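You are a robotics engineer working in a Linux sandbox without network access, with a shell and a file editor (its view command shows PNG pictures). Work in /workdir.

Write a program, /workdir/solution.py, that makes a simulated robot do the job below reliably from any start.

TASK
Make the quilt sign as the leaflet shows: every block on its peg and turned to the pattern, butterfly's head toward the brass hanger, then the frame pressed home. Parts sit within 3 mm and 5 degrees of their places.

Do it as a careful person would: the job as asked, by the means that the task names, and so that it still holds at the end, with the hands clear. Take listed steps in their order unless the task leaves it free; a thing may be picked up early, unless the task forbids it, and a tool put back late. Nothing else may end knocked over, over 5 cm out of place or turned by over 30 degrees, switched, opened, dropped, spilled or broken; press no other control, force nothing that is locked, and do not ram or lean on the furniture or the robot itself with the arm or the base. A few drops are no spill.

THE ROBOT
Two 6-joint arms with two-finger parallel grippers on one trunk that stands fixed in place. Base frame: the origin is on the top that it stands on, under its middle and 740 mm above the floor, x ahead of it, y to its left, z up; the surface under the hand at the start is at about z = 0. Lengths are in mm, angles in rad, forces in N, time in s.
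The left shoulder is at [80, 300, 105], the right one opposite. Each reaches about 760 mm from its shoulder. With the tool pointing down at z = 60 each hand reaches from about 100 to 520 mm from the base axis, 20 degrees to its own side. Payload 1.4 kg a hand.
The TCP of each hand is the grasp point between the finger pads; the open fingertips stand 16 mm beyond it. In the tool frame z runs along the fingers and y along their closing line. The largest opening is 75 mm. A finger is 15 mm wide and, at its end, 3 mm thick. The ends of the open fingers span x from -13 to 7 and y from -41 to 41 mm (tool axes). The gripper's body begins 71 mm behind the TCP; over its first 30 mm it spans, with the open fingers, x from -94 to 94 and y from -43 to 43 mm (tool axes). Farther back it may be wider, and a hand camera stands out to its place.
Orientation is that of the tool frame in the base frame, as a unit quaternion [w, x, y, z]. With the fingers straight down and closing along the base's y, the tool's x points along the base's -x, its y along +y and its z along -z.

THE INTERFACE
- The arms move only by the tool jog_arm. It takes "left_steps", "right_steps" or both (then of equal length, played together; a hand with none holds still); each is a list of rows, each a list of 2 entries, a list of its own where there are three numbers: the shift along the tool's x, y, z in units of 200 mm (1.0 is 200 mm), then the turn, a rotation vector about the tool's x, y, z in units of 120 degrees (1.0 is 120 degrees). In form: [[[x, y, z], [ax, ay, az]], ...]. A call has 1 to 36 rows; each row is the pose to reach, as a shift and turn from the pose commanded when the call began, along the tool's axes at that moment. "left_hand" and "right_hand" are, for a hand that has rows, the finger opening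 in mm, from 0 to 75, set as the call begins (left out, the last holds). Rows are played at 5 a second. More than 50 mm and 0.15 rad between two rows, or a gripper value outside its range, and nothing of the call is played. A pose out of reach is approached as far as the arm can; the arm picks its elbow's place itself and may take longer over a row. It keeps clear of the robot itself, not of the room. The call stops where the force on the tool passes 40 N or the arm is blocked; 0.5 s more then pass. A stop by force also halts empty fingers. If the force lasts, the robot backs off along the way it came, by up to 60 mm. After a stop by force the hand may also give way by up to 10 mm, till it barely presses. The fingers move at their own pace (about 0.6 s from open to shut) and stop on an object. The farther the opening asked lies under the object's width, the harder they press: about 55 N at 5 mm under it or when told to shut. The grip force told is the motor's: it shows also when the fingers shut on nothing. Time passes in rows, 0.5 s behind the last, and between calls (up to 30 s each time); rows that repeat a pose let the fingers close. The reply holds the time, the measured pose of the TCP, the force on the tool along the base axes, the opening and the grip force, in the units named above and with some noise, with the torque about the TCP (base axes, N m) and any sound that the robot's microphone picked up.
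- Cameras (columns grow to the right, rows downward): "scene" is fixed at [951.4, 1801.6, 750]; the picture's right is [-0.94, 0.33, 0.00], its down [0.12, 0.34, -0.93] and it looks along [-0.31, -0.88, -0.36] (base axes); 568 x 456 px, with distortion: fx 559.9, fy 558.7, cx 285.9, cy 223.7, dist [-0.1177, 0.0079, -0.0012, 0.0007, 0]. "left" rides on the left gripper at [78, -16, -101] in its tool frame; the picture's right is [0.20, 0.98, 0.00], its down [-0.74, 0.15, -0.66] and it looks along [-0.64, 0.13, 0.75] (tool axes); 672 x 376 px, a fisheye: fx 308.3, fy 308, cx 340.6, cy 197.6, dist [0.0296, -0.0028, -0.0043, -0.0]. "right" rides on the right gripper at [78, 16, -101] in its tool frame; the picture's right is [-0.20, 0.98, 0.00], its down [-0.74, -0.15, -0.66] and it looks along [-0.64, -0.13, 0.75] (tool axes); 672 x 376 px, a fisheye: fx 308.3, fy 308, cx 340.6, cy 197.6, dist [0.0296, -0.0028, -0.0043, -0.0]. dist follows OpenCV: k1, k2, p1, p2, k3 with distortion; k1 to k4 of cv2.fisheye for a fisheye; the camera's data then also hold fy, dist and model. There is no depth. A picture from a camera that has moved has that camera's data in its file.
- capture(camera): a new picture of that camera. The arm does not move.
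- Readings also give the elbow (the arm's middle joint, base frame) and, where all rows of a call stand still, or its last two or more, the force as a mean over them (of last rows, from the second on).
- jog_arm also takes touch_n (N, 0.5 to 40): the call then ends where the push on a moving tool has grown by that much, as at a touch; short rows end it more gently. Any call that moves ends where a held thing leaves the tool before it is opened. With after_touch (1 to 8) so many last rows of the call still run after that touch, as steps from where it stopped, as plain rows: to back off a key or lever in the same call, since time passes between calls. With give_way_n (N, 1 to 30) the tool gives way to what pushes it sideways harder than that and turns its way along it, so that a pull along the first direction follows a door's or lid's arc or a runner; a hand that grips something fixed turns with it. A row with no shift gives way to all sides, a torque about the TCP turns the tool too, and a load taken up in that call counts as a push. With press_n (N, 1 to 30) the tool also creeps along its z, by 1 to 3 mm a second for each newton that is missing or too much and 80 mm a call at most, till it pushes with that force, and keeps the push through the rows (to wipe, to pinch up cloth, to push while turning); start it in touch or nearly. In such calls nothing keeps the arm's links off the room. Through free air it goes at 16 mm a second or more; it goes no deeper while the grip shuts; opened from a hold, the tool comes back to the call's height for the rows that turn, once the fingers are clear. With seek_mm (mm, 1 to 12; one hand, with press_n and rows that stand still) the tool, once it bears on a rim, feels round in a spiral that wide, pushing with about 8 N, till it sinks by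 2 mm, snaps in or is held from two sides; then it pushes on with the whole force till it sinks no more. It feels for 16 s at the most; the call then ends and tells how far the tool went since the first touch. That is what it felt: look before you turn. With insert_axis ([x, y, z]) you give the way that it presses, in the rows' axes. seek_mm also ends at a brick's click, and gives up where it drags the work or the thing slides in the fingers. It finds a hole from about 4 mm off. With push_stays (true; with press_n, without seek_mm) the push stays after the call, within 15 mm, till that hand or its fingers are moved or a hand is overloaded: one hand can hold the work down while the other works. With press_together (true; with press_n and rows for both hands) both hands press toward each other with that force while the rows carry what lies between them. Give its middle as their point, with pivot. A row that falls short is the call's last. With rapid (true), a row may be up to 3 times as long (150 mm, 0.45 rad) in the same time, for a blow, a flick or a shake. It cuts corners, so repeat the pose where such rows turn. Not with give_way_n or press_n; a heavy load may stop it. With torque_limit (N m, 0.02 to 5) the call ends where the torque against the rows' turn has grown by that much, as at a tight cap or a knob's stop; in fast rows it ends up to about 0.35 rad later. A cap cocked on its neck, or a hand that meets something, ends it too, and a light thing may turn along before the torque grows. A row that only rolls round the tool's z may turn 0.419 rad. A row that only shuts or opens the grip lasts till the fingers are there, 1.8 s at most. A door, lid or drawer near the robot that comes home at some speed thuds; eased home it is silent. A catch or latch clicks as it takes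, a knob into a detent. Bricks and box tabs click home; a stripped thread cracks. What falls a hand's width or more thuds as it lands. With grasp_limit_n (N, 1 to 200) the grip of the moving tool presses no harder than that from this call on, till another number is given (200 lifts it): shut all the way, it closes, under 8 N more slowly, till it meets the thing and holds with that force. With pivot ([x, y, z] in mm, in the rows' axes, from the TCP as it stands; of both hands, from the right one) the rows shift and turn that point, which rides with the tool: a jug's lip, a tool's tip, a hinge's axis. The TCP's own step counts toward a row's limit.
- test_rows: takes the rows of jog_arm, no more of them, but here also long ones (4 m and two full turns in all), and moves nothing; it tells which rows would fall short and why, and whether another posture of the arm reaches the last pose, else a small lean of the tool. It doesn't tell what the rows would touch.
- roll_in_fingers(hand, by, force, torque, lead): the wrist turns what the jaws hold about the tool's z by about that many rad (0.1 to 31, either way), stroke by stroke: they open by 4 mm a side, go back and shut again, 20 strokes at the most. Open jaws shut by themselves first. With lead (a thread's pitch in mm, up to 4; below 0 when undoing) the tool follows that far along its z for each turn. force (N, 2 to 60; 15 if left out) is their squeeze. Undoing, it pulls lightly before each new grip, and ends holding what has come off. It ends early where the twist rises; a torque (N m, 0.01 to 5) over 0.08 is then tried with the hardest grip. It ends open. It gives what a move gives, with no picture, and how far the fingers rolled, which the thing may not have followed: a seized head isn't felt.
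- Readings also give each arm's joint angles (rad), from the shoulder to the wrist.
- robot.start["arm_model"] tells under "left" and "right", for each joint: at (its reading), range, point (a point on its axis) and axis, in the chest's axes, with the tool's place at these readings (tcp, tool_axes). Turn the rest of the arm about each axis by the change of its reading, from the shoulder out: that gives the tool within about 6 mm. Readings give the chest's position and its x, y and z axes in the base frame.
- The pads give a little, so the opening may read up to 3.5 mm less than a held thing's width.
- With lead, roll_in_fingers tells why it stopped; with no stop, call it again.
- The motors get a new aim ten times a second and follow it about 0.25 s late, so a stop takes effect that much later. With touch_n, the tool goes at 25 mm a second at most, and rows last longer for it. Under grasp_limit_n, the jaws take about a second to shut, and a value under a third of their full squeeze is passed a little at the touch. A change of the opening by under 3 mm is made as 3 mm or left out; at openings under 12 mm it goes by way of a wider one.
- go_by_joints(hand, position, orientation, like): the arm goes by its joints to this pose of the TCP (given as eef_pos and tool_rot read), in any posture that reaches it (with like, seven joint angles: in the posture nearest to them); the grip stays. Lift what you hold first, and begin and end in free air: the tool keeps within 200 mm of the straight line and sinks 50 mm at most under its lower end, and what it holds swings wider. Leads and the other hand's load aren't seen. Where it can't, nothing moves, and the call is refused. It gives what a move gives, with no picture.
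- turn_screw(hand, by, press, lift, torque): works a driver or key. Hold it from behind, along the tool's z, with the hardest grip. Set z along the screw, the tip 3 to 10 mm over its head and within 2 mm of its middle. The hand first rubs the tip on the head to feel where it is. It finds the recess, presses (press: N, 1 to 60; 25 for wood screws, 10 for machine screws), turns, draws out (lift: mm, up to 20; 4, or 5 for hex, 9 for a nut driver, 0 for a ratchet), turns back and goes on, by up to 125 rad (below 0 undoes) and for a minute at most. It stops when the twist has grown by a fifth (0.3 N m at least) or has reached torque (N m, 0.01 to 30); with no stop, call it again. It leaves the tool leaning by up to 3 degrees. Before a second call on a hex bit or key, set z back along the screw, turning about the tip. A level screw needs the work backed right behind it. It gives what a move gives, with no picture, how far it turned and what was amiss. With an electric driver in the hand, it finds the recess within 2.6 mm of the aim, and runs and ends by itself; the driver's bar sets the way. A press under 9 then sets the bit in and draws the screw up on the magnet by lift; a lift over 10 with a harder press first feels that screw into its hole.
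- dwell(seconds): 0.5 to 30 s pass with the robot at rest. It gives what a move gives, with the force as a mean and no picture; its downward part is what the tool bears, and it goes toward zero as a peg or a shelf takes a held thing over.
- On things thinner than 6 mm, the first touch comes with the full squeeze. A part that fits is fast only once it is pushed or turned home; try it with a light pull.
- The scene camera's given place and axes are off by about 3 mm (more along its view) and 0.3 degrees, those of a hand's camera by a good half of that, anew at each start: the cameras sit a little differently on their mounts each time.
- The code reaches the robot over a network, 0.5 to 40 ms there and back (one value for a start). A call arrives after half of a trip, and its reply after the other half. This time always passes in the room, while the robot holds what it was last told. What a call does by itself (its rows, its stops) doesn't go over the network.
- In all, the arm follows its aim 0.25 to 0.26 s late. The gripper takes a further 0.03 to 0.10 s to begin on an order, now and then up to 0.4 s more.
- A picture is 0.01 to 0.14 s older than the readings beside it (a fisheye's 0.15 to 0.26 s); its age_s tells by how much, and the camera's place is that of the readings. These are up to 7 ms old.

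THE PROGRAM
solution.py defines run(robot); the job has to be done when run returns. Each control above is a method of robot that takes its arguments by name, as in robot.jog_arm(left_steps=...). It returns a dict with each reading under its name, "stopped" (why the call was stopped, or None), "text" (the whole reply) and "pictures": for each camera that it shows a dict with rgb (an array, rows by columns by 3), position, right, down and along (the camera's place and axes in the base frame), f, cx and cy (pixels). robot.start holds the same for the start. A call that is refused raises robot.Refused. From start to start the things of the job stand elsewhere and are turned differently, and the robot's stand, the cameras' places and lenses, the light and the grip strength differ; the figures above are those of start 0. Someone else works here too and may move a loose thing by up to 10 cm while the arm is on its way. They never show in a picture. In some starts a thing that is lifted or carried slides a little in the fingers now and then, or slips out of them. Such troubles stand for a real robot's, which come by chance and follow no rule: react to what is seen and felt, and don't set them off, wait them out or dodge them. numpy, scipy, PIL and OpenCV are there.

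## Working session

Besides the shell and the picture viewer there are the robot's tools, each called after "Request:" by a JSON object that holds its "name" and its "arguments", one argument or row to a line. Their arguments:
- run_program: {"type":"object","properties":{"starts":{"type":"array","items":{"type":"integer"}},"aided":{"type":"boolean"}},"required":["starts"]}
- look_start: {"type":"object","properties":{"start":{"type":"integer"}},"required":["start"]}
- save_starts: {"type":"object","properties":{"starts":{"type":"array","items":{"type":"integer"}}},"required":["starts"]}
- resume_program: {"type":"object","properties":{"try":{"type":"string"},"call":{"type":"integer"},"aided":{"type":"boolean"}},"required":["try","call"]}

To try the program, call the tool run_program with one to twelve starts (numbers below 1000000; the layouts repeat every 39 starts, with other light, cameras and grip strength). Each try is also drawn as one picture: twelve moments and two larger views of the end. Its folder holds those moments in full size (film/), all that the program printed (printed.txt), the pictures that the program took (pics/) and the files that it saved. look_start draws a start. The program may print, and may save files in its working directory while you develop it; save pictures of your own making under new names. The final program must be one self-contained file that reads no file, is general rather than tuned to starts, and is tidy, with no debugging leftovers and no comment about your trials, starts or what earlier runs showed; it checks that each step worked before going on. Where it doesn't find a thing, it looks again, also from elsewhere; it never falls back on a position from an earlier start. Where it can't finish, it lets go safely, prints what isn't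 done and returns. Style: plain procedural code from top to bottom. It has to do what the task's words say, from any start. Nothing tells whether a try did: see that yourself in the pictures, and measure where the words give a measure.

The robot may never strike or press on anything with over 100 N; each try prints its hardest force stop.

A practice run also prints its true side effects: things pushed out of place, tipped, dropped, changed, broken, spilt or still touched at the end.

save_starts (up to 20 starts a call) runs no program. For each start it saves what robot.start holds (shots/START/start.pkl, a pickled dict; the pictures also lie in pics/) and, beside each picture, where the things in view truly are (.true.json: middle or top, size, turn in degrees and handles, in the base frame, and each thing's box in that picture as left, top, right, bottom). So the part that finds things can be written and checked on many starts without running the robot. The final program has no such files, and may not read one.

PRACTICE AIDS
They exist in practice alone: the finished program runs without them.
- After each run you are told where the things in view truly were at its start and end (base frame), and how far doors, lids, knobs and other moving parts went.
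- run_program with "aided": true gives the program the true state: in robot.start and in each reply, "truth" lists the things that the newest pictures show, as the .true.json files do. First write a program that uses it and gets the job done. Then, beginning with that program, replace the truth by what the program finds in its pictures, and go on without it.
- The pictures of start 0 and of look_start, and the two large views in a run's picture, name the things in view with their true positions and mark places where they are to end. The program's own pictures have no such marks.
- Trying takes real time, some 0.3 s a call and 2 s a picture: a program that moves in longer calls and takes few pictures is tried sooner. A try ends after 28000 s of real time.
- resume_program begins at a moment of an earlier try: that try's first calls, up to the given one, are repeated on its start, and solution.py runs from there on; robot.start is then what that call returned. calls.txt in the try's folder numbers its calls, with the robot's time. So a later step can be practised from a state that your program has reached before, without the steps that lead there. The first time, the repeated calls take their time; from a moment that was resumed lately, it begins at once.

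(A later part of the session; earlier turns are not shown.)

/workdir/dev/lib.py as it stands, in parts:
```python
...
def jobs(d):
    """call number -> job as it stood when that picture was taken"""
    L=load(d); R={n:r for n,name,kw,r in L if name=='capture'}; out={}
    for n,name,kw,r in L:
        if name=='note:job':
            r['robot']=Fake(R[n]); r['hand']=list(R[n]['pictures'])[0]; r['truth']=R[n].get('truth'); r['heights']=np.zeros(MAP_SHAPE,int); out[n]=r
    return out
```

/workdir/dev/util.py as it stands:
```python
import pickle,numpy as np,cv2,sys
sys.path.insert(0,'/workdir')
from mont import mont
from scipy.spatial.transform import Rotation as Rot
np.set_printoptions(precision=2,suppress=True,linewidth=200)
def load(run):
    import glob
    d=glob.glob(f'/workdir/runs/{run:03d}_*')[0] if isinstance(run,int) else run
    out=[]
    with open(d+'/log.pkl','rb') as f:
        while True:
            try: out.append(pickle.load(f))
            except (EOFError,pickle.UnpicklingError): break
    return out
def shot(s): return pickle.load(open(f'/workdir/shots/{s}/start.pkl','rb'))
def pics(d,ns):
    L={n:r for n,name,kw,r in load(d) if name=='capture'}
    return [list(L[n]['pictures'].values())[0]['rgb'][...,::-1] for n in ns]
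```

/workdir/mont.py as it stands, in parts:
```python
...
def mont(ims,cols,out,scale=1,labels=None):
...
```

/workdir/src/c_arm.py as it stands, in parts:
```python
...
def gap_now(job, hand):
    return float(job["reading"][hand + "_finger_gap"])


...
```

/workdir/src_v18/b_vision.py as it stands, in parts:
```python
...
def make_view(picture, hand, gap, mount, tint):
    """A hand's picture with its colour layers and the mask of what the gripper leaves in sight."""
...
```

View /workdir/v/a.png

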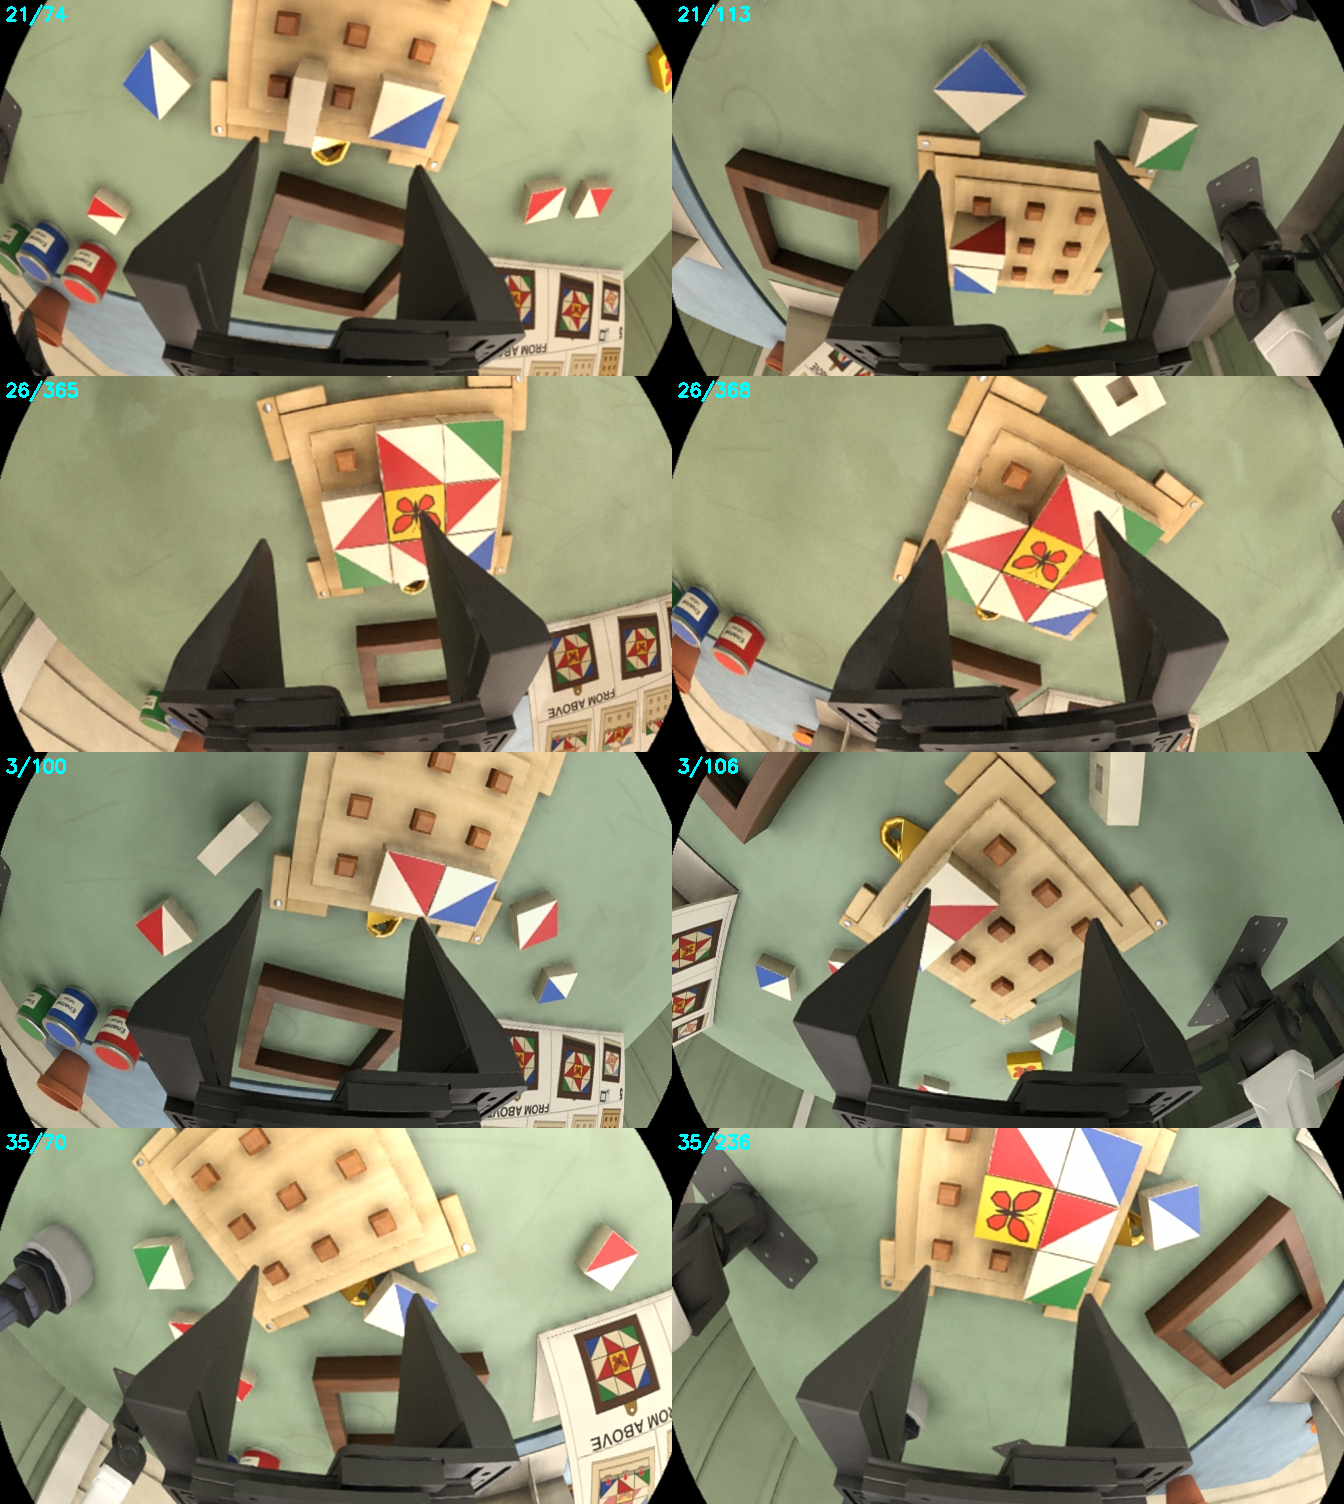

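```bash
cd /workdir/dev && python3 dig.py 022_start21 | tail -1 | sed 's/M[0-9]*-s*//g; s/  */ /g' | cut -c1-900; grep -m3 "MISSING butterfly" ../runs/022_start35/notes.txt; cat > t_tp.py <<'E'
from lib import *
ims=[]
for d,ns in (('022_start21',[74,80]),('022_start26',[368,374]),('022_start3',[100,106]),('021_start34',[70,300])):
    J=jobs('/workdir/runs/'+d)
    for n in ns:
        job=J[n]; h=job['hand']; v=make_view(job['robot'].r['pictures'][h],h,gap_now(job,h),job['mount'][h],job['tint'][h])
        u,w=v['redness'],v['blueness']
        a=cv2.applyColorMap(np.clip((u+0.05)/0.35*255,0,255).astype(np.uint8),cv2.COLORMAP_JET)
        b=cv2.applyColorMap(np.clip((w+0.25)/0.5*255,0,255).astype(np.uint8),cv2.COLORMAP_JET)
        ims+=[v['image'].astype(np.uint8)[:260,100:600,::-1],a[:260,100:600],b[:260,100:600]]
mont(ims,3,'/workdir/v/a.png',0.85)
E
python3 t_tp.py
```

```text
51 (0,1) |51 re l0 c1 185,-125: pp f47 FAULT@69 LOST@70 f72 RESYNC@94 M113+ |113 re l0~ c1 278,59: M175+ |175 re l0~ c1 278,60: M237+ |237 re l0~ c4 277,58: M299+ |299 re l0~ c4 278,58: M361+ |361 re l10~ c4 277,58: M378+ |378 re l10~ c4 253,-109: M472+ |472 re r0>~ c6 260,-212: p f47 f72 |491 re l0 c1 199,-127: p f47 aL20aL20aL20aL20aL20 f72 |542 re l0 c1 201,-127: p f47 FAULT@555 LOST@556 f72 M560+ |560 re l0~ c0 314,103: p f47 aL20aL20aL20aL21aL21 f72 |611 re l0 c1 324,-78: p f47 FAULT@624 LOST@625 f72 M629+ |629 re l0~ c1 321,87: pp f47 FAULT@645 LOST@646 f72 M650+ |650 re l0~ c0 314,104: p f47 FAULT@663 LOST@664 f72 M668+
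236  MISSING butterfly 2 [((0.91), np.int64(70), ([289.7, 139.4, 24.1, 7. , 0.6, -134.2])), ((0.91), np.int64(70), ([289.7, 139.4, 24.1, 7.1, 0.5, -134.2]))]Traceback (most recent call last):
  File "/workdir/dev/t_tp.py", line 6, in <module>
    job=J[n]; h=job['hand']; v=make_view(job['robot'].r['pictures'][h],h,gap_now(job,h),job['mount'][h],job['tint'][h])
        ~^^^
KeyError: 300
```

View /workdir/v/a.png

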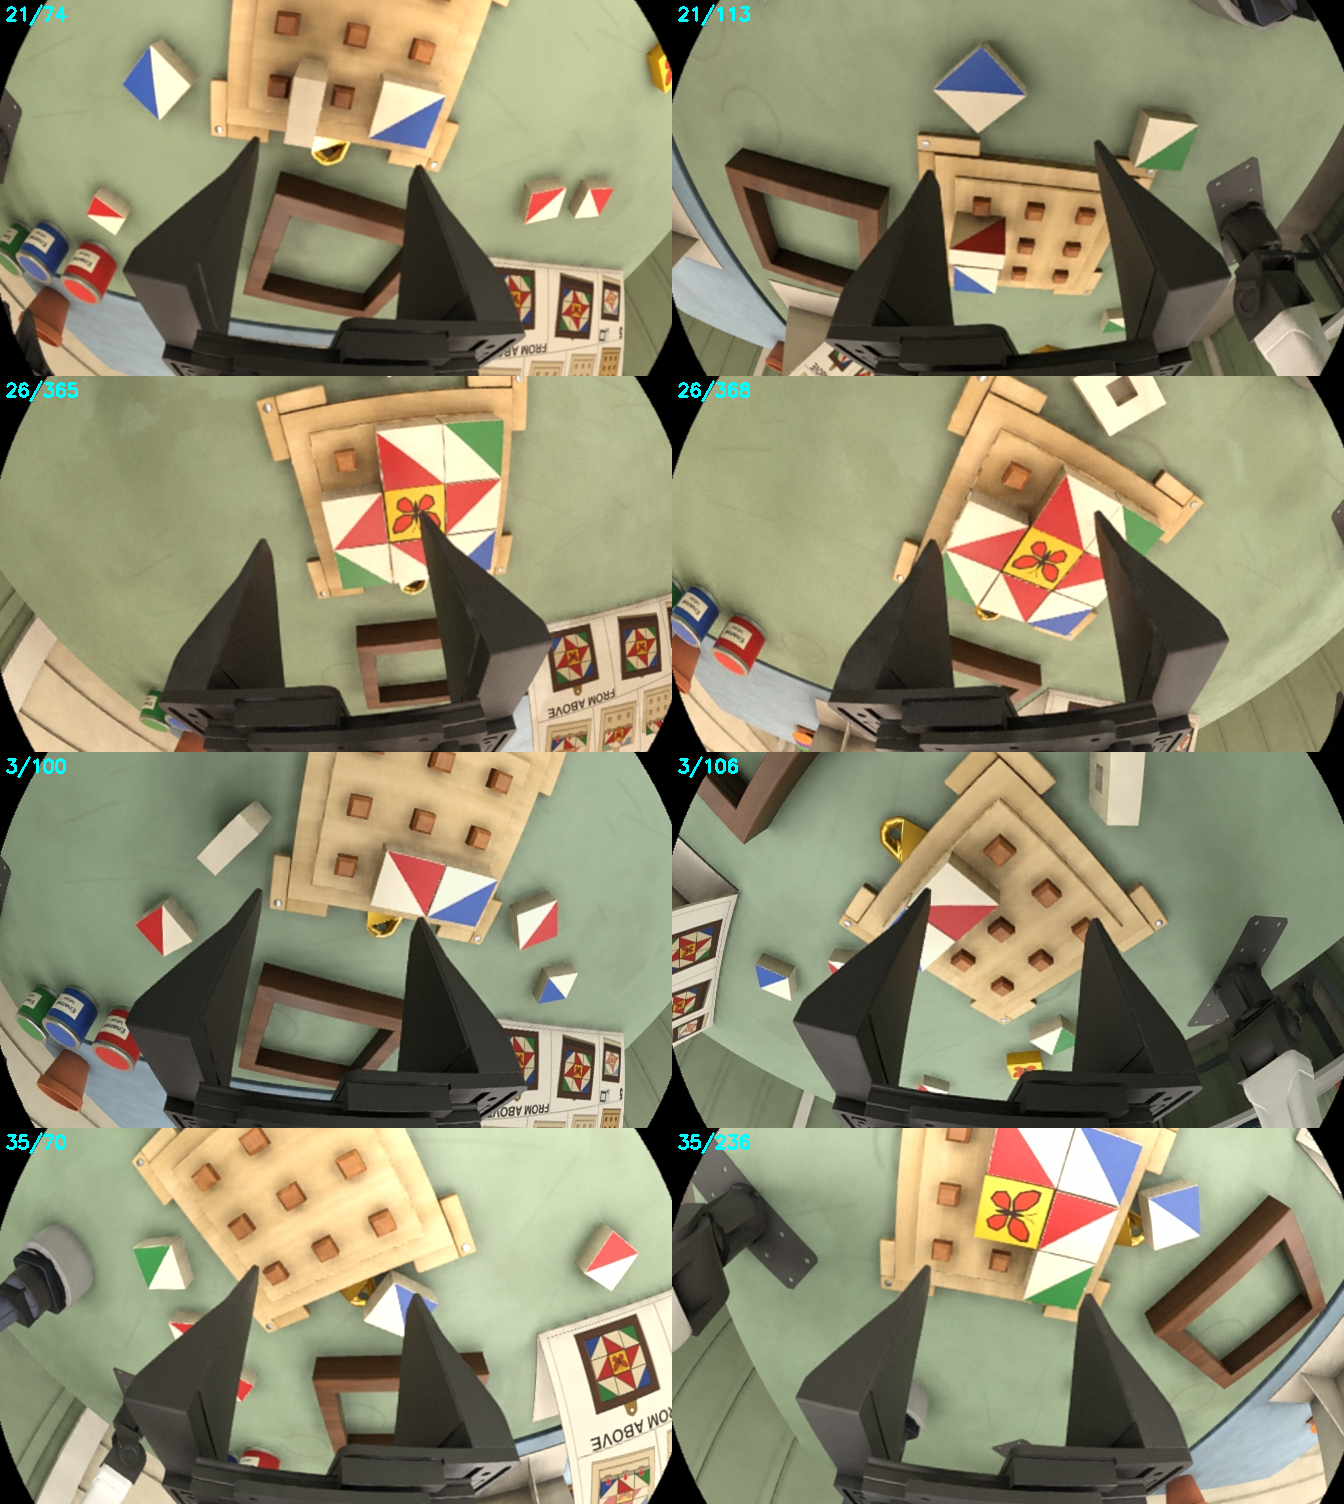

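```bash
cd /workdir && cat build.sh && wc -l src/*.py && cat src/a_geom.py src/b_vision.py
```

```text
#!/bin/bash
# usage: build.sh extra files... ; concatenates src and the extras into solution.py
cd /workdir; cat src/*.py "$@" > solution.py; python3 -m py_compile solution.py && rm -rf __pycache__
  104 src/a_geom.py
  437 src/b_vision.py
  217 src/c_arm.py
  278 src/d_world.py
  149 src/e_plan.py
  167 src/f_move.py
  269 src/g_work.py
  122 src/h_frame.py
   48 src/z_run.py
 1791 total
import cv2
import numpy as np
from scipy import ndimage
from scipy.spatial.transform import Rotation

DEG = np.pi / 180
QUARTER = np.pi / 2
HANDS = ("left", "right")
SIDE = {"left": 1, "right": -1}

# The parts, in mm. A block's frame lies in the middle of its underside, with the painted corner
# toward (+x, +y) or the butterfly's head toward +y. The board's +y points at the hanger.
BLOCK_HALF, BLOCK_TOP = 24.0, 20.0
BOARD_HALF, RIM_TOP, FIELD_HALF, FIELD_TOP = 92.8, 11.7, 75.0, 17.0
PITCH, PEG_HALF, PEG_TIP_HALF, PEG_SHOULDER, PEG_TOP = 49.0, 8.0, 5.5, 25.1, 28.0
FRAME_HALF, FRAME_INNER, FRAME_TOP = 93.0, 71.2, 35.0
FRAME_WALL = (FRAME_HALF + FRAME_INNER) / 2
SIGN_TOP = FIELD_TOP + BLOCK_TOP

# The leaflet's friendship star, row by row from the hanger: (column, row) -> (kind, quarter turns).
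PATTERN = {(-1, 1): ("blue", 1), (0, 1): ("red", 2), (1, 1): ("green", 0),
           (-1, 0): ("red", 3), (0, 0): ("butterfly", 0), (1, 0): ("red", 1),
           (-1, -1): ("green", 2), (0, -1): ("red", 0), (1, -1): ("blue", 3)}

# The left hand in its tool frame; the right one is its mirror image.
TIP = np.array([-2.0, 0.0, 16.0])
CAMERA_AT = np.array([77.7, -16.1, -101.8])
CAMERA_AXES = np.array([[0.2028, 0.9792, 0.0], [-0.7385, 0.1530, -0.6566], [-0.6430, 0.1332, 0.7542]]).T
FINGER_OUTLINES = np.array([
    [[6.85, -24.18, -63.36], [9.26, -23.59, -56.91], [7.13, -6.93, -14.47], [9.02, -1.93, 12.7],
     [2.85, -0.45, 16.06], [-12.12, 0.3, 7.52], [-60.69, -2.89, -46.92]],
    [[5.62, 22.9, -69.78], [6.69, 21.67, -48.36], [6.42, 7.17, -13.07], [6.27, 2.35, 14.3],
     [4.53, 0.52, 16.11], [-6.46, -0.53, 13.27], [-48.95, 2.07, -33.82]]])


# ---------------------------------------------------------------- rigid motions

def turn(axis, angle):
    """Rotation matrices about x, y or z (0, 1 or 2) for an angle or an array of angles."""
    angle = np.asarray(angle, float)
    i, j = (axis + 1) % 3, (axis + 2) % 3
    R = np.zeros(angle.shape + (3, 3))
    R[..., axis, axis] = 1
    R[..., i, i] = R[..., j, j] = np.cos(angle)
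    R[..., j, i] = np.sin(angle)
    R[..., i, j] = -np.sin(angle)
    return R


def pose(R, p):
    R, p = np.asarray(R, float), np.asarray(p, float)
    T = np.zeros(np.broadcast_shapes(R.shape[:-2], p.shape[:-1]) + (4, 4))
    T[..., :3, :3], T[..., :3, 3], T[..., 3, 3] = R, p, 1
    return T


def flat(x, y, z, yaw=0.0):
    return pose(turn(2, yaw), [x, y, z])


def inverse(T):
    return np.linalg.inv(T)


def apply(T, points):
    return np.asarray(points, float) @ T[:3, :3].T + T[:3, 3]


def from_step(step):
    return pose(Rotation.from_rotvec(step[3:]).as_matrix(), step[:3])


def to_step(T):
    return np.r_[T[:3, 3], Rotation.from_matrix(T[:3, :3]).as_rotvec()]


def yaw_of(T):
    return np.arctan2(T[1, 0] - T[0, 1], T[0, 0] + T[1, 1])


def lean_of(T):
    return np.arccos(np.clip(T[2, 2], -1, 1))


def levelled(T, z=0.0):
    return flat(T[0, 3], T[1, 3], z, yaw_of(T))


def wrap(angle, period=2 * np.pi):
    return (angle + period / 2) % period - period / 2


def apart(A, B):
    return np.hypot(*(A[:2, 3] - B[:2, 3]))


def spread(across, up, lean_deg, yaw_deg):
    """The information matrix of a pose that is known to within these standard deviations."""
    return np.diag(1 / np.array([across, across, up, lean_deg * DEG, lean_deg * DEG, yaw_deg * DEG]) ** 2)


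def slot_pose(slot):
    return flat(slot[0] * PITCH, slot[1] * PITCH, FIELD_TOP, PATTERN[slot][1] * QUARTER)


# ---------------------------------------------------------------- pictures

def project(view, points):
    """Pixels of points that are given in the frame of a fisheye camera."""
    k = view["dist"]
    r = np.hypot(points[..., 0], points[..., 1]) + 1e-9
    t = np.arctan2(r, points[..., 2])
    t2 = np.minimum(t * t, 2.5)
    scale = t * (1 + t2 * (k[0] + t2 * (k[1] + t2 * (k[2] + t2 * k[3])))) / r
    return np.stack([view["cx"] + view["f"] * scale * points[..., 0],
                     view["cy"] + view["fy"] * scale * points[..., 1]], -1)


def rays(view, pixels):
    k = view["dist"]
    x, y = (pixels[..., 0] - view["cx"]) / view["f"], (pixels[..., 1] - view["cy"]) / view["fy"]
    d = np.hypot(x, y) + 1e-9
    t = d
    for _ in range(6):
        t2 = t * t
        t = d / (1 + t2 * (k[0] + t2 * (k[1] + t2 * (k[2] + t2 * k[3]))))
    return np.stack([np.sin(t) * x / d, np.sin(t) * y / d, np.cos(t)], -1)


def sample(image, pixels):
    grid = pixels.reshape(len(pixels), -1, 2).astype(np.float32)
    values = cv2.remap(image, grid[..., 0], grid[..., 1], cv2.INTER_LINEAR)
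    return values.reshape(pixels.shape[:-1] + image.shape[2:])


def nominal_mount(hand):
    mirror = np.diag([1, SIDE[hand], 1])
    axes = mirror @ CAMERA_AXES @ np.diag([SIDE[hand], 1, 1])
    return pose(Rotation.from_matrix(axes).as_matrix(), mirror @ CAMERA_AT)


def finger_outlines(hand, gap):
    return (FINGER_OUTLINES + np.array([[[0, -gap / 2, 0]], [[0, gap / 2, 0]]])) * [1, SIDE[hand], 1]


def table_tint(rgb):
    """Where the green table top lies in this camera's (log R/G, log B/G)."""
    soft = cv2.GaussianBlur(rgb.astype(np.float32), (0, 0), 2) + 8
    u, v = np.log(soft[..., 0] / soft[..., 1]), np.log(soft[..., 2] / soft[..., 1])
    near = (u > -0.18) & (u < 0.07) & (v > -0.38) & (v < -0.12) & (soft[..., 1] > 65)
    return np.array([np.median(u[near]), np.median(v[near])]) if near.any() else np.array([-0.03, -0.24])


def make_view(picture, hand, gap, mount, tint):
    """A hand's picture with its colour layers and the mask of what the gripper leaves in sight."""
    view = {key: picture[key] for key in ("f", "fy", "cx", "cy", "dist")}
    view["image"] = picture["rgb"].astype(np.float32)
    soft = cv2.GaussianBlur(view["image"], (0, 0), 0.9) + 8
    u = np.log(soft[..., 0] / soft[..., 1]) - tint[0]
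    v = np.log(soft[..., 2] / soft[..., 1]) - tint[1]
    light = soft.max(2)
    layers = {"red": (u > 0.42) & (v > 0.02 - 0.25 * (u - 0.42)) & (light > 50),
              "green": (u < -0.17) & (v < 0.0) & (light > 30),
              "blue": (v > 0.46) & (light > 30),
              "butterfly": (v < -0.42 - 0.2 * np.maximum(u, 0)) & (light > 50),
              "brass": (v < -0.36 - 0.2 * np.maximum(u, 0)) & (light > 45),
              "table": (u > -0.12) & (u < 0.07) & (abs(v) < 0.13) & (light > 55),
              "peg": (u > 0.34) & (u < 0.8) & (v < 0.05) & (v > -0.6),
              "frame": (u > 0.25) & (u < 0.7) & (v < 0.2) & (v > -0.4) & (light < 175)}
    view.update({name: layer.astype(np.float32) for name, layer in layers.items()})
    view.update(redness=u.astype(np.float32), blueness=v.astype(np.float32), light=light)
    height, width = light.shape
    clear = np.zeros((height, width), np.uint8)
    cv2.circle(clear, (round(view["cx"]), round(view["cy"])), round(1.07 * view["f"]), 1, -1)
    clear[[0, -1]] = clear[:, [0, -1]] = 0
    body = np.array([[8, -25 - gap / 2, -66], [8, 25 + gap / 2, -66]])
    for outline in list(finger_outlines(hand, gap)) + [body]:
        steps = np.linspace(0, len(outline) - 1, 30)
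        dense = np.stack([np.interp(steps, np.arange(len(outline)), c) for c in outline.T], -1)
        pixels = project(view, apply(inverse(mount), dense))
        pixels = np.vstack([[pixels[0, 0], height], pixels, [pixels[-1, 0], height]])
        cv2.fillPoly(clear, [np.round(pixels).astype(np.int32)], 0)
    view["clear"] = cv2.erode(clear, np.ones((7, 7), np.uint8)).astype(np.float32)
    return view


# ---------------------------------------------------------------- fitting edge models to a picture

# What the inner side of an edge looks like against the outer one, as weights of log R, G and B.
ANY, LIGHTER, DARKER = (0, 0, 0), (1, 1, 1), (-1, -1, -1)
CONTRAST = {"red": (1, -1, 0), "green": (-1, 1, 0), "blue": (-1, 0, 1), "butterfly": (1, 0, -1)}
PAINT_INSET, BEVEL = 0.35, 0.6
WING_OUTLINE = np.array([[3.4, -12.8], [8.4, -17.8], [14.5, -14.8], [16.2, -8.0], [10.8, -2.4],
                         [16.8, 1.4], [21.2, 10.6], [20.2, 16.5], [12.5, 16.3], [4.2, 9.6]])


def edge(a, b, count, contrast, weight=1.0, margin=0.1):
    """Points along an edge as rows: place, direction, contrast, weight. Its inner side lies to the left."""
    a, b = np.array(a, float), np.array(b, float)
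    places = a + np.linspace(margin, 1 - margin, count)[:, None] * (b - a)
    rest = np.r_[(b - a) / np.linalg.norm(b - a), contrast, weight]
    return np.hstack([places, np.tile(rest, (count, 1))])


def moved_edges(T, edges):
    return np.hstack([apply(T, edges[:, :3]), edges[:, 3:6] @ T[:3, :3].T, edges[:, 6:]])


def box(T, half, top):
    return T @ flat(0, 0, top / 2), np.array([half, half, top / 2]) if np.isscalar(half) else np.r_[half, top / 2]


def unhidden(edges, eye, boxes):
    """The edge points that none of the boxes covers from this eye point."""
    keep = np.ones(len(edges), bool)
    for T, half in boxes:
        start = apply(inverse(T), eye)
        way = apply(inverse(T), edges[:, :3]) - start + 1e-9
        low, high = (-half - 1.2 - start) / way, (half + 1.2 - start) / way
        enter, leave = np.minimum(low, high).max(1), np.maximum(low, high).min(1)
        keep &= ~((enter < leave) & (enter < 1) & (leave > 0))
    return edges[keep]


def block_edges(kind, eye):
    h, top = BLOCK_HALF, BLOCK_TOP
    if kind == "butterfly":
        wing = np.c_[WING_OUTLINE, np.full(len(WING_OUTLINE), top)]
        parts = [edge(a, b, 2, DARKER, 0.5, 0.3) for line in (wing, wing[::-1] * [-1, 1, 1]) for a, b in zip(line, line[1:])]
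    else:
        parts = [edge([-h, h, top], [h, -h, top], 14, DARKER)]
    facing = [(eye @ turn(2, k * QUARTER))[0] - h for k in range(4)]
    for k in range(4):
        turned_away = facing[k] < 0.1 * eye[2]
        if kind != "butterfly" and k < 2:
            side = [edge([h - PAINT_INSET, -h, top], [h - PAINT_INSET, h, top], 10, CONTRAST[kind])]
        elif kind == "butterfly" and turned_away:
            side = [edge([h, -h, top], [h, h, top], 10, CONTRAST[kind])]
        else:
            in_shadow = turned_away and np.linalg.norm(eye) < 185
            side = [edge([h, -h, top], [h, h, top], 10, ANY if in_shadow else LIGHTER)]
        if facing[k] > 0.25 * eye[2]:
            side.append(edge([h, -h, 0], [h, h, 0], 8, ANY, 0.3))
            if facing[(k + 1) % 4] < 0:
                side.append(edge([h, h, 0], [h, h, top], 3, ANY, 0.3, 0.25))
            if facing[k - 1] < 0:
                side.append(edge([h, -h, top], [h, -h, 0], 3, ANY, 0.3, 0.25))
        parts.append(moved_edges(flat(0, 0, 0, k * QUARTER), np.vstack(side)))
    return np.vstack(parts)


def peg_edges(eye):
    corners = np.array([[x * half, y * half, z] for x in (-1, 1) for y in (-1, 1) for half, z in
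                        ((PEG_HALF, FIELD_TOP), (PEG_HALF, PEG_SHOULDER), (PEG_TIP_HALF, PEG_TOP))])
    seen = (corners - eye)[:, :2] / (eye[2] - corners[:, 2:])
    hull = cv2.convexHull(seen.astype(np.float32), returnPoints=False)[:, 0]
    pairs = [(corners[i], corners[j]) for i, j in zip(hull, np.roll(hull, -1))]
    return np.vstack([edge(a, b, 3, DARKER, margin=0.25) for a, b in pairs if np.linalg.norm(a - b) > 9])


def board_edges(placed, eye):
    """The board's rim, its bare pegs and the blocks on it; placed maps slots to their blocks' poses."""
    rim = edge([BOARD_HALF, -55, RIM_TOP], [BOARD_HALF, 55, RIM_TOP], 20, LIGHTER, 0.7, 0.0)
    parts = [moved_edges(flat(0, 0, 0, k * QUARTER), rim) for k in range(4)]
    for slot in PATTERN:
        if slot not in placed:
            T = flat(slot[0] * PITCH, slot[1] * PITCH, 0)
            parts.append(moved_edges(T, peg_edges(eye - T[:3, 3])))
    boxes = {slot: box(T, BLOCK_HALF, BLOCK_TOP) for slot, T in placed.items()}
    parts = [unhidden(np.vstack(parts), eye, boxes.values())]
    for slot, T in placed.items():
        own = moved_edges(T, block_edges(PATTERN[slot][0], apply(inverse(T), eye)))
        own[:, 9] *= 0.3
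        parts.append(unhidden(own, eye, [b for other, b in boxes.items() if other != slot]))
    return np.vstack(parts)


def frame_edges(eye):
    parts, h, top = [], FRAME_HALF, FRAME_TOP
    eyes = eye @ turn(2, np.arange(4) * QUARTER)
    wall_shows = eyes[:, 0] > h + 0.15 * eye[2]
    for k in range(4):
        a, outer = (h - BEVEL, LIGHTER) if eyes[k, 0] > h + 10 else (h, CONTRAST["red"])
        b, inner = (FRAME_INNER + BEVEL, LIGHTER) if eyes[k, 0] < FRAME_INNER - 10 else (FRAME_INNER, CONTRAST["red"])
        side = [edge([a, -a, top], [a, a, top], 24, outer, margin=0.04), edge([b, b, top], [b, -b, top], 20, inner, margin=0.05)]
        for edges, table_ends, contrast in zip(side, (h + 70, FRAME_INNER + 12), (ANY, LIGHTER)):
            behind = edges[:, :2] + (edges[:, :2] - eyes[k, :2]) * top / max(eye[2] - top, 1)
            edges[abs(behind).max(1) > table_ends, 6:9] = contrast
        if wall_shows[k]:
            side.append(edge([h, -a, 0], [h, a, 0], 16, DARKER, 0.6))
            if not wall_shows[(k + 1) % 4]:
                side.append(edge([h, h, 0], [h, h, top], 6, DARKER))
            if not wall_shows[k - 1]:
                side.append(edge([h, -h, top], [h, -h, 0], 6, DARKER))
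        parts.append(moved_edges(flat(0, 0, 0, k * QUARTER), np.vstack(side)))
    return np.vstack(parts)


def find_edges(view, edges, reach_mm, mask=True):
    """For edge points in the camera's frame: which are in sight, which were found, and where."""
    pixels = project(view, edges[:, :3])
    along = project(view, edges[:, :3] + 0.01 * edges[:, 3:6]) - pixels
    along /= np.linalg.norm(along, axis=1)[:, None] + 1e-12
    inward = np.c_[along[:, 1], -along[:, 0]]
    reach = np.clip(reach_mm * view["f"] / np.linalg.norm(edges[:, :3], axis=1), 1.5, 16)[:, None]
    offsets = np.arange(-np.ceil(reach.max()) - 3, np.ceil(reach.max()) + 3.1, 0.5)
    lines = pixels[:, None] + offsets[:, None] * inward[:, None]
    colours = sum(sample(view["image"], lines + k * along[:, None]) for k in (-1, 0, 1)) / 3
    slope = 2 * np.linalg.norm(ndimage.gaussian_filter1d(colours, 1.4, axis=1, order=1), axis=2)
    logs = np.log(colours + 8)
    agrees = np.einsum("nsc,nc->ns", np.roll(logs, -3, 1) - np.roll(logs, 3, 1), edges[:, 6:9]) >= 0
    clear = sample(view["clear"], lines) > 0.5 if mask else np.ones(slope.shape, bool)
    peak = (slope > np.roll(slope, 1, 1)) & (slope >= np.roll(slope, -1, 1)) & (slope > 7)
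    score = np.sqrt(slope) * np.exp(-0.5 * (offsets / reach) ** 2) * (peak & agrees & clear & (abs(offsets) <= reach))
    rows, best = np.arange(len(edges)), score.argmax(1).clip(1, len(offsets) - 2)
    before, at, after = slope[rows, best - 1], slope[rows, best], slope[rows, best + 1]
    shift = offsets[best] + 0.25 * np.clip((before - after) / (before - 2 * at + after - 1e-9), -2, 2)
    return clear[:, len(offsets) // 2], score[rows, best] > 0, pixels + shift[:, None] * inward, inward


def fit_model(view, model, guess, prior, reaches, boxes=(), mask=True):
    """Refines a thing's pose in the camera's frame. model(eye) gives its edges, boxes may hide some.
    Gives the pose, what the picture tells of it, the number of edge points in sight, and the share and number that fit."""
    T = guess
    for reach in reaches:
        edges = model(inverse(T)[:3, 3])
        edges = unhidden(edges, inverse(T)[:3, 3], [(inverse(T) @ B, half) for B, half in boxes])
        if len(edges) < 6:
            return {"pose": guess, "info": np.zeros((6, 6)), "sight": 0, "share": 0.0, "count": 0}
        in_sight, found, pixels, inward = find_edges(view, moved_edges(T, edges), reach, mask)
        points = edges[:, :3]
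        pixels_per_mm = view["f"] / np.linalg.norm(apply(T, points), axis=1)
        scale = np.maximum(0.5, 0.3 * reach * pixels_per_mm)
        nudges = [from_step(step) for step in np.eye(6) * 1e-4]
        for _ in range(4):
            errors = np.array([((project(view, apply(T @ N, points)) - pixels) * inward).sum(1)
                               for N in [np.eye(4)] + nudges])
            J = (errors[1:] - errors[0]).T / 1e-4
            weights = edges[:, 9] * found * in_sight / (1 + (errors[0] / scale) ** 2) / 0.4 ** 2
            info = J.T @ (weights[:, None] * J)
            pull = J.T @ (weights * errors[0]) + prior @ to_step(inverse(guess) @ T)
            T = T @ from_step(-np.linalg.solve(info + prior, pull))
    fits = found & in_sight & (abs(errors[0]) < np.maximum(0.9, 0.5 * pixels_per_mm))
    share = edges[fits, 9].sum() / max(edges[in_sight, 9].sum(), 1e-9)
    return {"pose": T, "info": info, "sight": in_sight.sum(), "share": share, "count": fits.sum()}


def measure_mount(view, hand, gap):
    """The camera's true place on the hand, from where it sees the open fingers."""
    parts = []
    for outline, sense in zip(finger_outlines(hand, gap), (-SIDE[hand], SIDE[hand])):
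        for k, count in ((1, 12), (2, 8), (4, 3), (5, 14)):
            parts.append(edge(*outline[k:k + 2][::sense], count, DARKER))
        parts.append(edge(*outline[3:5][::sense], 2, DARKER, margin=0.4))
    fit = fit_model(view, lambda eye: np.vstack(parts), inverse(nominal_mount(hand)), spread(3, 3, 0.05, 0.05),
                    (4, 2, 1, 0.6), mask=False)
    return inverse(fit["pose"]), fit["share"]


# ---------------------------------------------------------------- finding things in top views

def top_view(view, camera, layers, centre, half, cell, z):
    """The named layers as seen from above on the plane at z, and where that plane is in sight."""
    steps = np.arange(-half, half + cell / 2, cell)
    x, y = np.meshgrid(centre[0] + steps, centre[1] + steps)
    points = apply(inverse(camera), np.stack([x, y, np.full(x.shape, z)], -1))
    pixels = project(view, points)
    return np.stack([sample(view[name], pixels) for name in layers], -1), sample(view["clear"], pixels)


def upright_view(view, camera, layer, centre, half, cell, low, high):
    """A top view of what shows the layer's colour both at the low and at the high level."""
    levels = [top_view(view, camera, [layer], centre, half, cell, z) for z in (low, high)]
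    return np.minimum(*[shown[..., 0] * clear for shown, clear in levels])


def best_match(image, shape, size, centre, cell, yaws):
    """The score and pose with which the weights shape(x, y) fit a top view best."""
    steps = np.arange(-(size // cell), size // cell + 1) * cell
    x, y = np.meshgrid(steps, steps)
    best = (-np.inf, None)
    for yaw in yaws:
        c, s = np.cos(yaw), np.sin(yaw)
        weights = shape(c * x + s * y, c * y - s * x).astype(np.float32)
        scores = cv2.matchTemplate(image.astype(np.float32), weights / abs(weights).sum(), cv2.TM_CCORR)
        row, column = np.unravel_index(scores.argmax(), scores.shape)
        if scores[row, column] > best[0]:
            shift = (np.array([column, row]) - (len(scores) - 1) / 2) * cell
            best = (scores[row, column], flat(centre[0] + shift[0], centre[1] + shift[1], 0, yaw))
    return best


def triangle_shape(x, y):
    depth = np.minimum(BLOCK_HALF - np.maximum(x, y), (x + y) / np.sqrt(2))
    return np.where(depth > 0, 1.0, -1.0 * ((depth > -7) & (np.hypot(x, y) < 40)))


def wings(x, y):
    upper = np.hypot((0.74 * (abs(x) - 12) + 0.67 * (y - 8)) / 11.5, (0.74 * (y - 8) - 0.67 * (abs(x) - 12)) / 6.5)
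    return (upper < 1) | (np.hypot((abs(x) - 9) / 6.3, (y + 10) / 7.3) < 1) | ((abs(x) < 2) & (abs(y + 1) < 10))


def butterfly_shape(x, y):
    square = np.maximum(abs(x), abs(y))
    return np.where(square < BLOCK_HALF, 1.0 - 2.0 * wings(x, y), -0.3 * (square < BLOCK_HALF + 6))


def paint_on_top(view, T, contrast, keep):
    """The colour contrast at points on the part keep(x, y) of a block's top, as far as it is in sight."""
    x, y = (a.ravel() for a in np.meshgrid(*[np.arange(-21, 22, 2.0)] * 2))
    pixels = project(view, apply(T, np.c_[x, y, np.full(len(x), BLOCK_TOP)][keep(x, y)]))
    return (np.log(sample(view["image"], pixels) + 8) @ contrast)[sample(view["clear"], pixels) > 0.5]


def face_score(view, T, kind):
    """From 0 to 1: how well the top of a block at this pose shows the kind's pattern, turned that way."""
    if kind == "butterfly":
        parts = (lambda x, y: wings(x, y) & ~(wings(x, -y) & wings(y, x) & wings(y, -x)),
                 lambda x, y: ~wings(x, y) & (wings(x, -y) | wings(y, x) | wings(y, -x)))
    else:
        parts = (lambda x, y: x + y > 5, lambda x, y: x + y < -5)
    painted, plain = (paint_on_top(view, T, CONTRAST["red" if kind == "butterfly" else kind], part) for part in parts)
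    if min(len(painted), len(plain)) < 20 or painted.mean() - plain.mean() < 0.08:
        return 0.0
    middle = (painted.mean() + plain.mean()) / 2
    return (painted > middle).mean() - (plain > middle).mean()


def table_around(view, T):
    """The share of bare table in a ring around a block."""
    angles = np.arange(0, 2 * np.pi, 0.1)
    ring = np.c_[np.cos(angles), np.sin(angles), 0 * angles]
    ring *= (BLOCK_HALF + 7) / abs(ring).max(1)[:, None]
    ring = unhidden(ring, inverse(T)[:3, 3], [box(np.eye(4), BLOCK_HALF, BLOCK_TOP)])
    pixels = project(view, apply(T, ring))
    values = sample(view["table"], pixels)[sample(view["clear"], pixels) > 0.5]
    return values.mean() if len(values) > 5 else 0.0


def fit_thing(view, kind, guess, prior, reaches=(4, 2.5, 1.2, 0.7), boxes=()):
    """A fit of a block or of the frame, which also tells whether it is to be trusted."""
    if kind == "frame":
        fit = fit_model(view, frame_edges, guess, prior, reaches, boxes)
        fit["good"] = fit["share"] > 0.6 and fit["count"] >= 45
    else:
        fit = fit_model(view, lambda eye: block_edges(kind, eye), guess, prior, reaches, boxes)
        fit["face"] = face_score(view, fit["pose"], kind) / (0.6 if kind == "butterfly" else 1)
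        fit["good"] = fit["share"] > 0.7 and fit["count"] >= 26 and fit["face"] > 0.7
    fit.update(kind=kind, range=np.linalg.norm(fit["pose"][:3, 3]))
    return fit


def merit(fit):
    return fit["good"] + fit["share"] + fit["count"] / 300


def block_guesses(view, camera, kind, base_z):
    """Rough poses of the blocks of this kind that lie face up at about this height."""
    guesses = []
    mask = (view[kind] * view["clear"] * view["light"] > 60).astype(np.uint8)
    if kind == "butterfly":
        mask = cv2.morphologyEx(mask, cv2.MORPH_CLOSE, np.ones((5, 5), np.uint8))
    _, _, stats, middles = cv2.connectedComponentsWithStats(mask)
    for area, middle in zip(stats[1:, 4], middles[1:]):
        ray = camera[:3, :3] @ rays(view, middle)
        if area < 30 or ray[2] > -0.3:
            continue
        distance = (base_z + BLOCK_TOP - camera[2, 3]) / ray[2]
        centre = camera[:3, 3] + distance * ray
        size = area * (distance / view["f"]) ** 2 / -ray[2]
        if 350 < size < (6000 if kind == "butterfly" else 2600) and distance < 750:
            layer, clear = top_view(view, camera, [kind], centre, 70, 2, base_z + BLOCK_TOP)
            shape = butterfly_shape if kind == "butterfly" else triangle_shape
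            score, T = best_match((2 * layer[..., 0] - 1) * clear, shape, 42, centre, 2, np.arange(0, 360, 5) * DEG)
            guesses += [flat(0, 0, base_z) @ T] if score > 0.35 else []
    return guesses


def find_blocks(view, camera):
    """The blocks that lie face up on the table, each as a fit with its pose in the camera's frame."""
    found = []
    for kind in ("butterfly", "red", "green", "blue"):
        for T in block_guesses(view, camera, kind, 0):
            fit = fit_thing(view, kind, inverse(camera) @ T, spread(10, 8, 3, 10))
            if fit["good"] and all(np.linalg.norm((fit["pose"] - other["pose"])[:3, 3]) > 35 for other in found):
                found.append(fit)
    return found


def peg_shape(x, y):
    on_peg = np.maximum(abs(wrap(x, PITCH)), abs(wrap(y, PITCH))) < PEG_HALF + 1
    square = np.maximum(abs(x), abs(y))
    return np.where(on_peg & (square < FIELD_HALF), 1.0, -0.13 * (square < BOARD_HALF))


def hanger_scores(view, T):
    """For each quarter turn of a board, how much brass shows where its hanger would then be."""
    x, y = (a.ravel() for a in np.meshgrid(np.arange(-14, 15, 2.0), BOARD_HALF + np.arange(6, 34, 2.0)))
    places = [apply(T @ flat(0, 0, 0, k * QUARTER), np.c_[x, y, np.full(len(x), 3.0)]) for k in range(4)]
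    return np.array([(sample(view["brass"], project(view, p)) * sample(view["clear"], project(view, p))).mean()
                     for p in places])


def find_board(view, camera, prior):
    """The bare board as a fit, in any of its four turns, or None."""
    centre = camera[:2, 3] + 200 * camera[:2, 2]
    image = upright_view(view, camera, "peg", centre, 480, 4, FIELD_TOP + 3, PEG_SHOULDER)
    score, T = best_match(image, peg_shape, 132, centre, 4, np.arange(0, 90, 4) * DEG)
    if score < 0.1:
        return None
    fit = fit_model(view, lambda eye: board_edges({}, eye), inverse(camera) @ T, prior, (8, 6, 4, 2.5, 1.2, 0.7))
    return fit if fit["share"] > 0.6 and fit["count"] >= 80 else None


def frame_shape(x, y):
    square = np.maximum(abs(x), abs(y))
    ring = (square < FRAME_HALF + 2) & (square > FRAME_INNER - 2)
    return np.where(ring, 1.0, -0.4 * ((square < FRAME_INNER - 8) | (abs(square - FRAME_HALF - 14) < 6)))


def frame_guesses(view, camera, base_z):
    """Rough poses, close together, of the frame if it lies at about this height."""
    centre = camera[:2, 3] + 250 * camera[:2, 2]
    image = upright_view(view, camera, "frame", centre, 520, 4, base_z + (20 if base_z else 2), base_z + FRAME_TOP - 2)
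    score, T = best_match(image, frame_shape, 176, centre, 4, np.arange(0, 90, 4) * DEG)
    return [T @ flat(x, y, base_z) for x, y in ((0, 0), (14, 0), (-14, 0), (0, 14), (0, -14)) if score > 0.12]


def find_frame(view, camera):
    """The frame on the table as a fit, in any of its four turns, or None."""
    fits = [fit_thing(view, "frame", inverse(camera) @ T, spread(30, 0.5, 0.2, 10), (10, 7, 4, 2.5, 1.2))
            for T in frame_guesses(view, camera, 0)]
    return max((f for f in fits if f["share"] > 0.78 and f["count"] >= 70), key=merit, default=None)


def fit_askew(view, kind, guess, boxes):
    """Fits of a thing that may lie on something and lean any way."""
    top, lean = (flat(0, 0, FRAME_TOP), 9 * DEG) if kind == "frame" else (flat(0, 0, BLOCK_TOP), 22 * DEG)
    leans = [np.eye(3)] + [turn(axis, angle) for axis in (0, 1) for angle in (lean, -lean)]
    return [fit_thing(view, kind, guess @ top @ pose(R, np.zeros(3)) @ inverse(top), spread(12, 15, 15, 10),
                      (9, 6, 4, 2.5, 1.2, 0.7), boxes) for R in leans]
```

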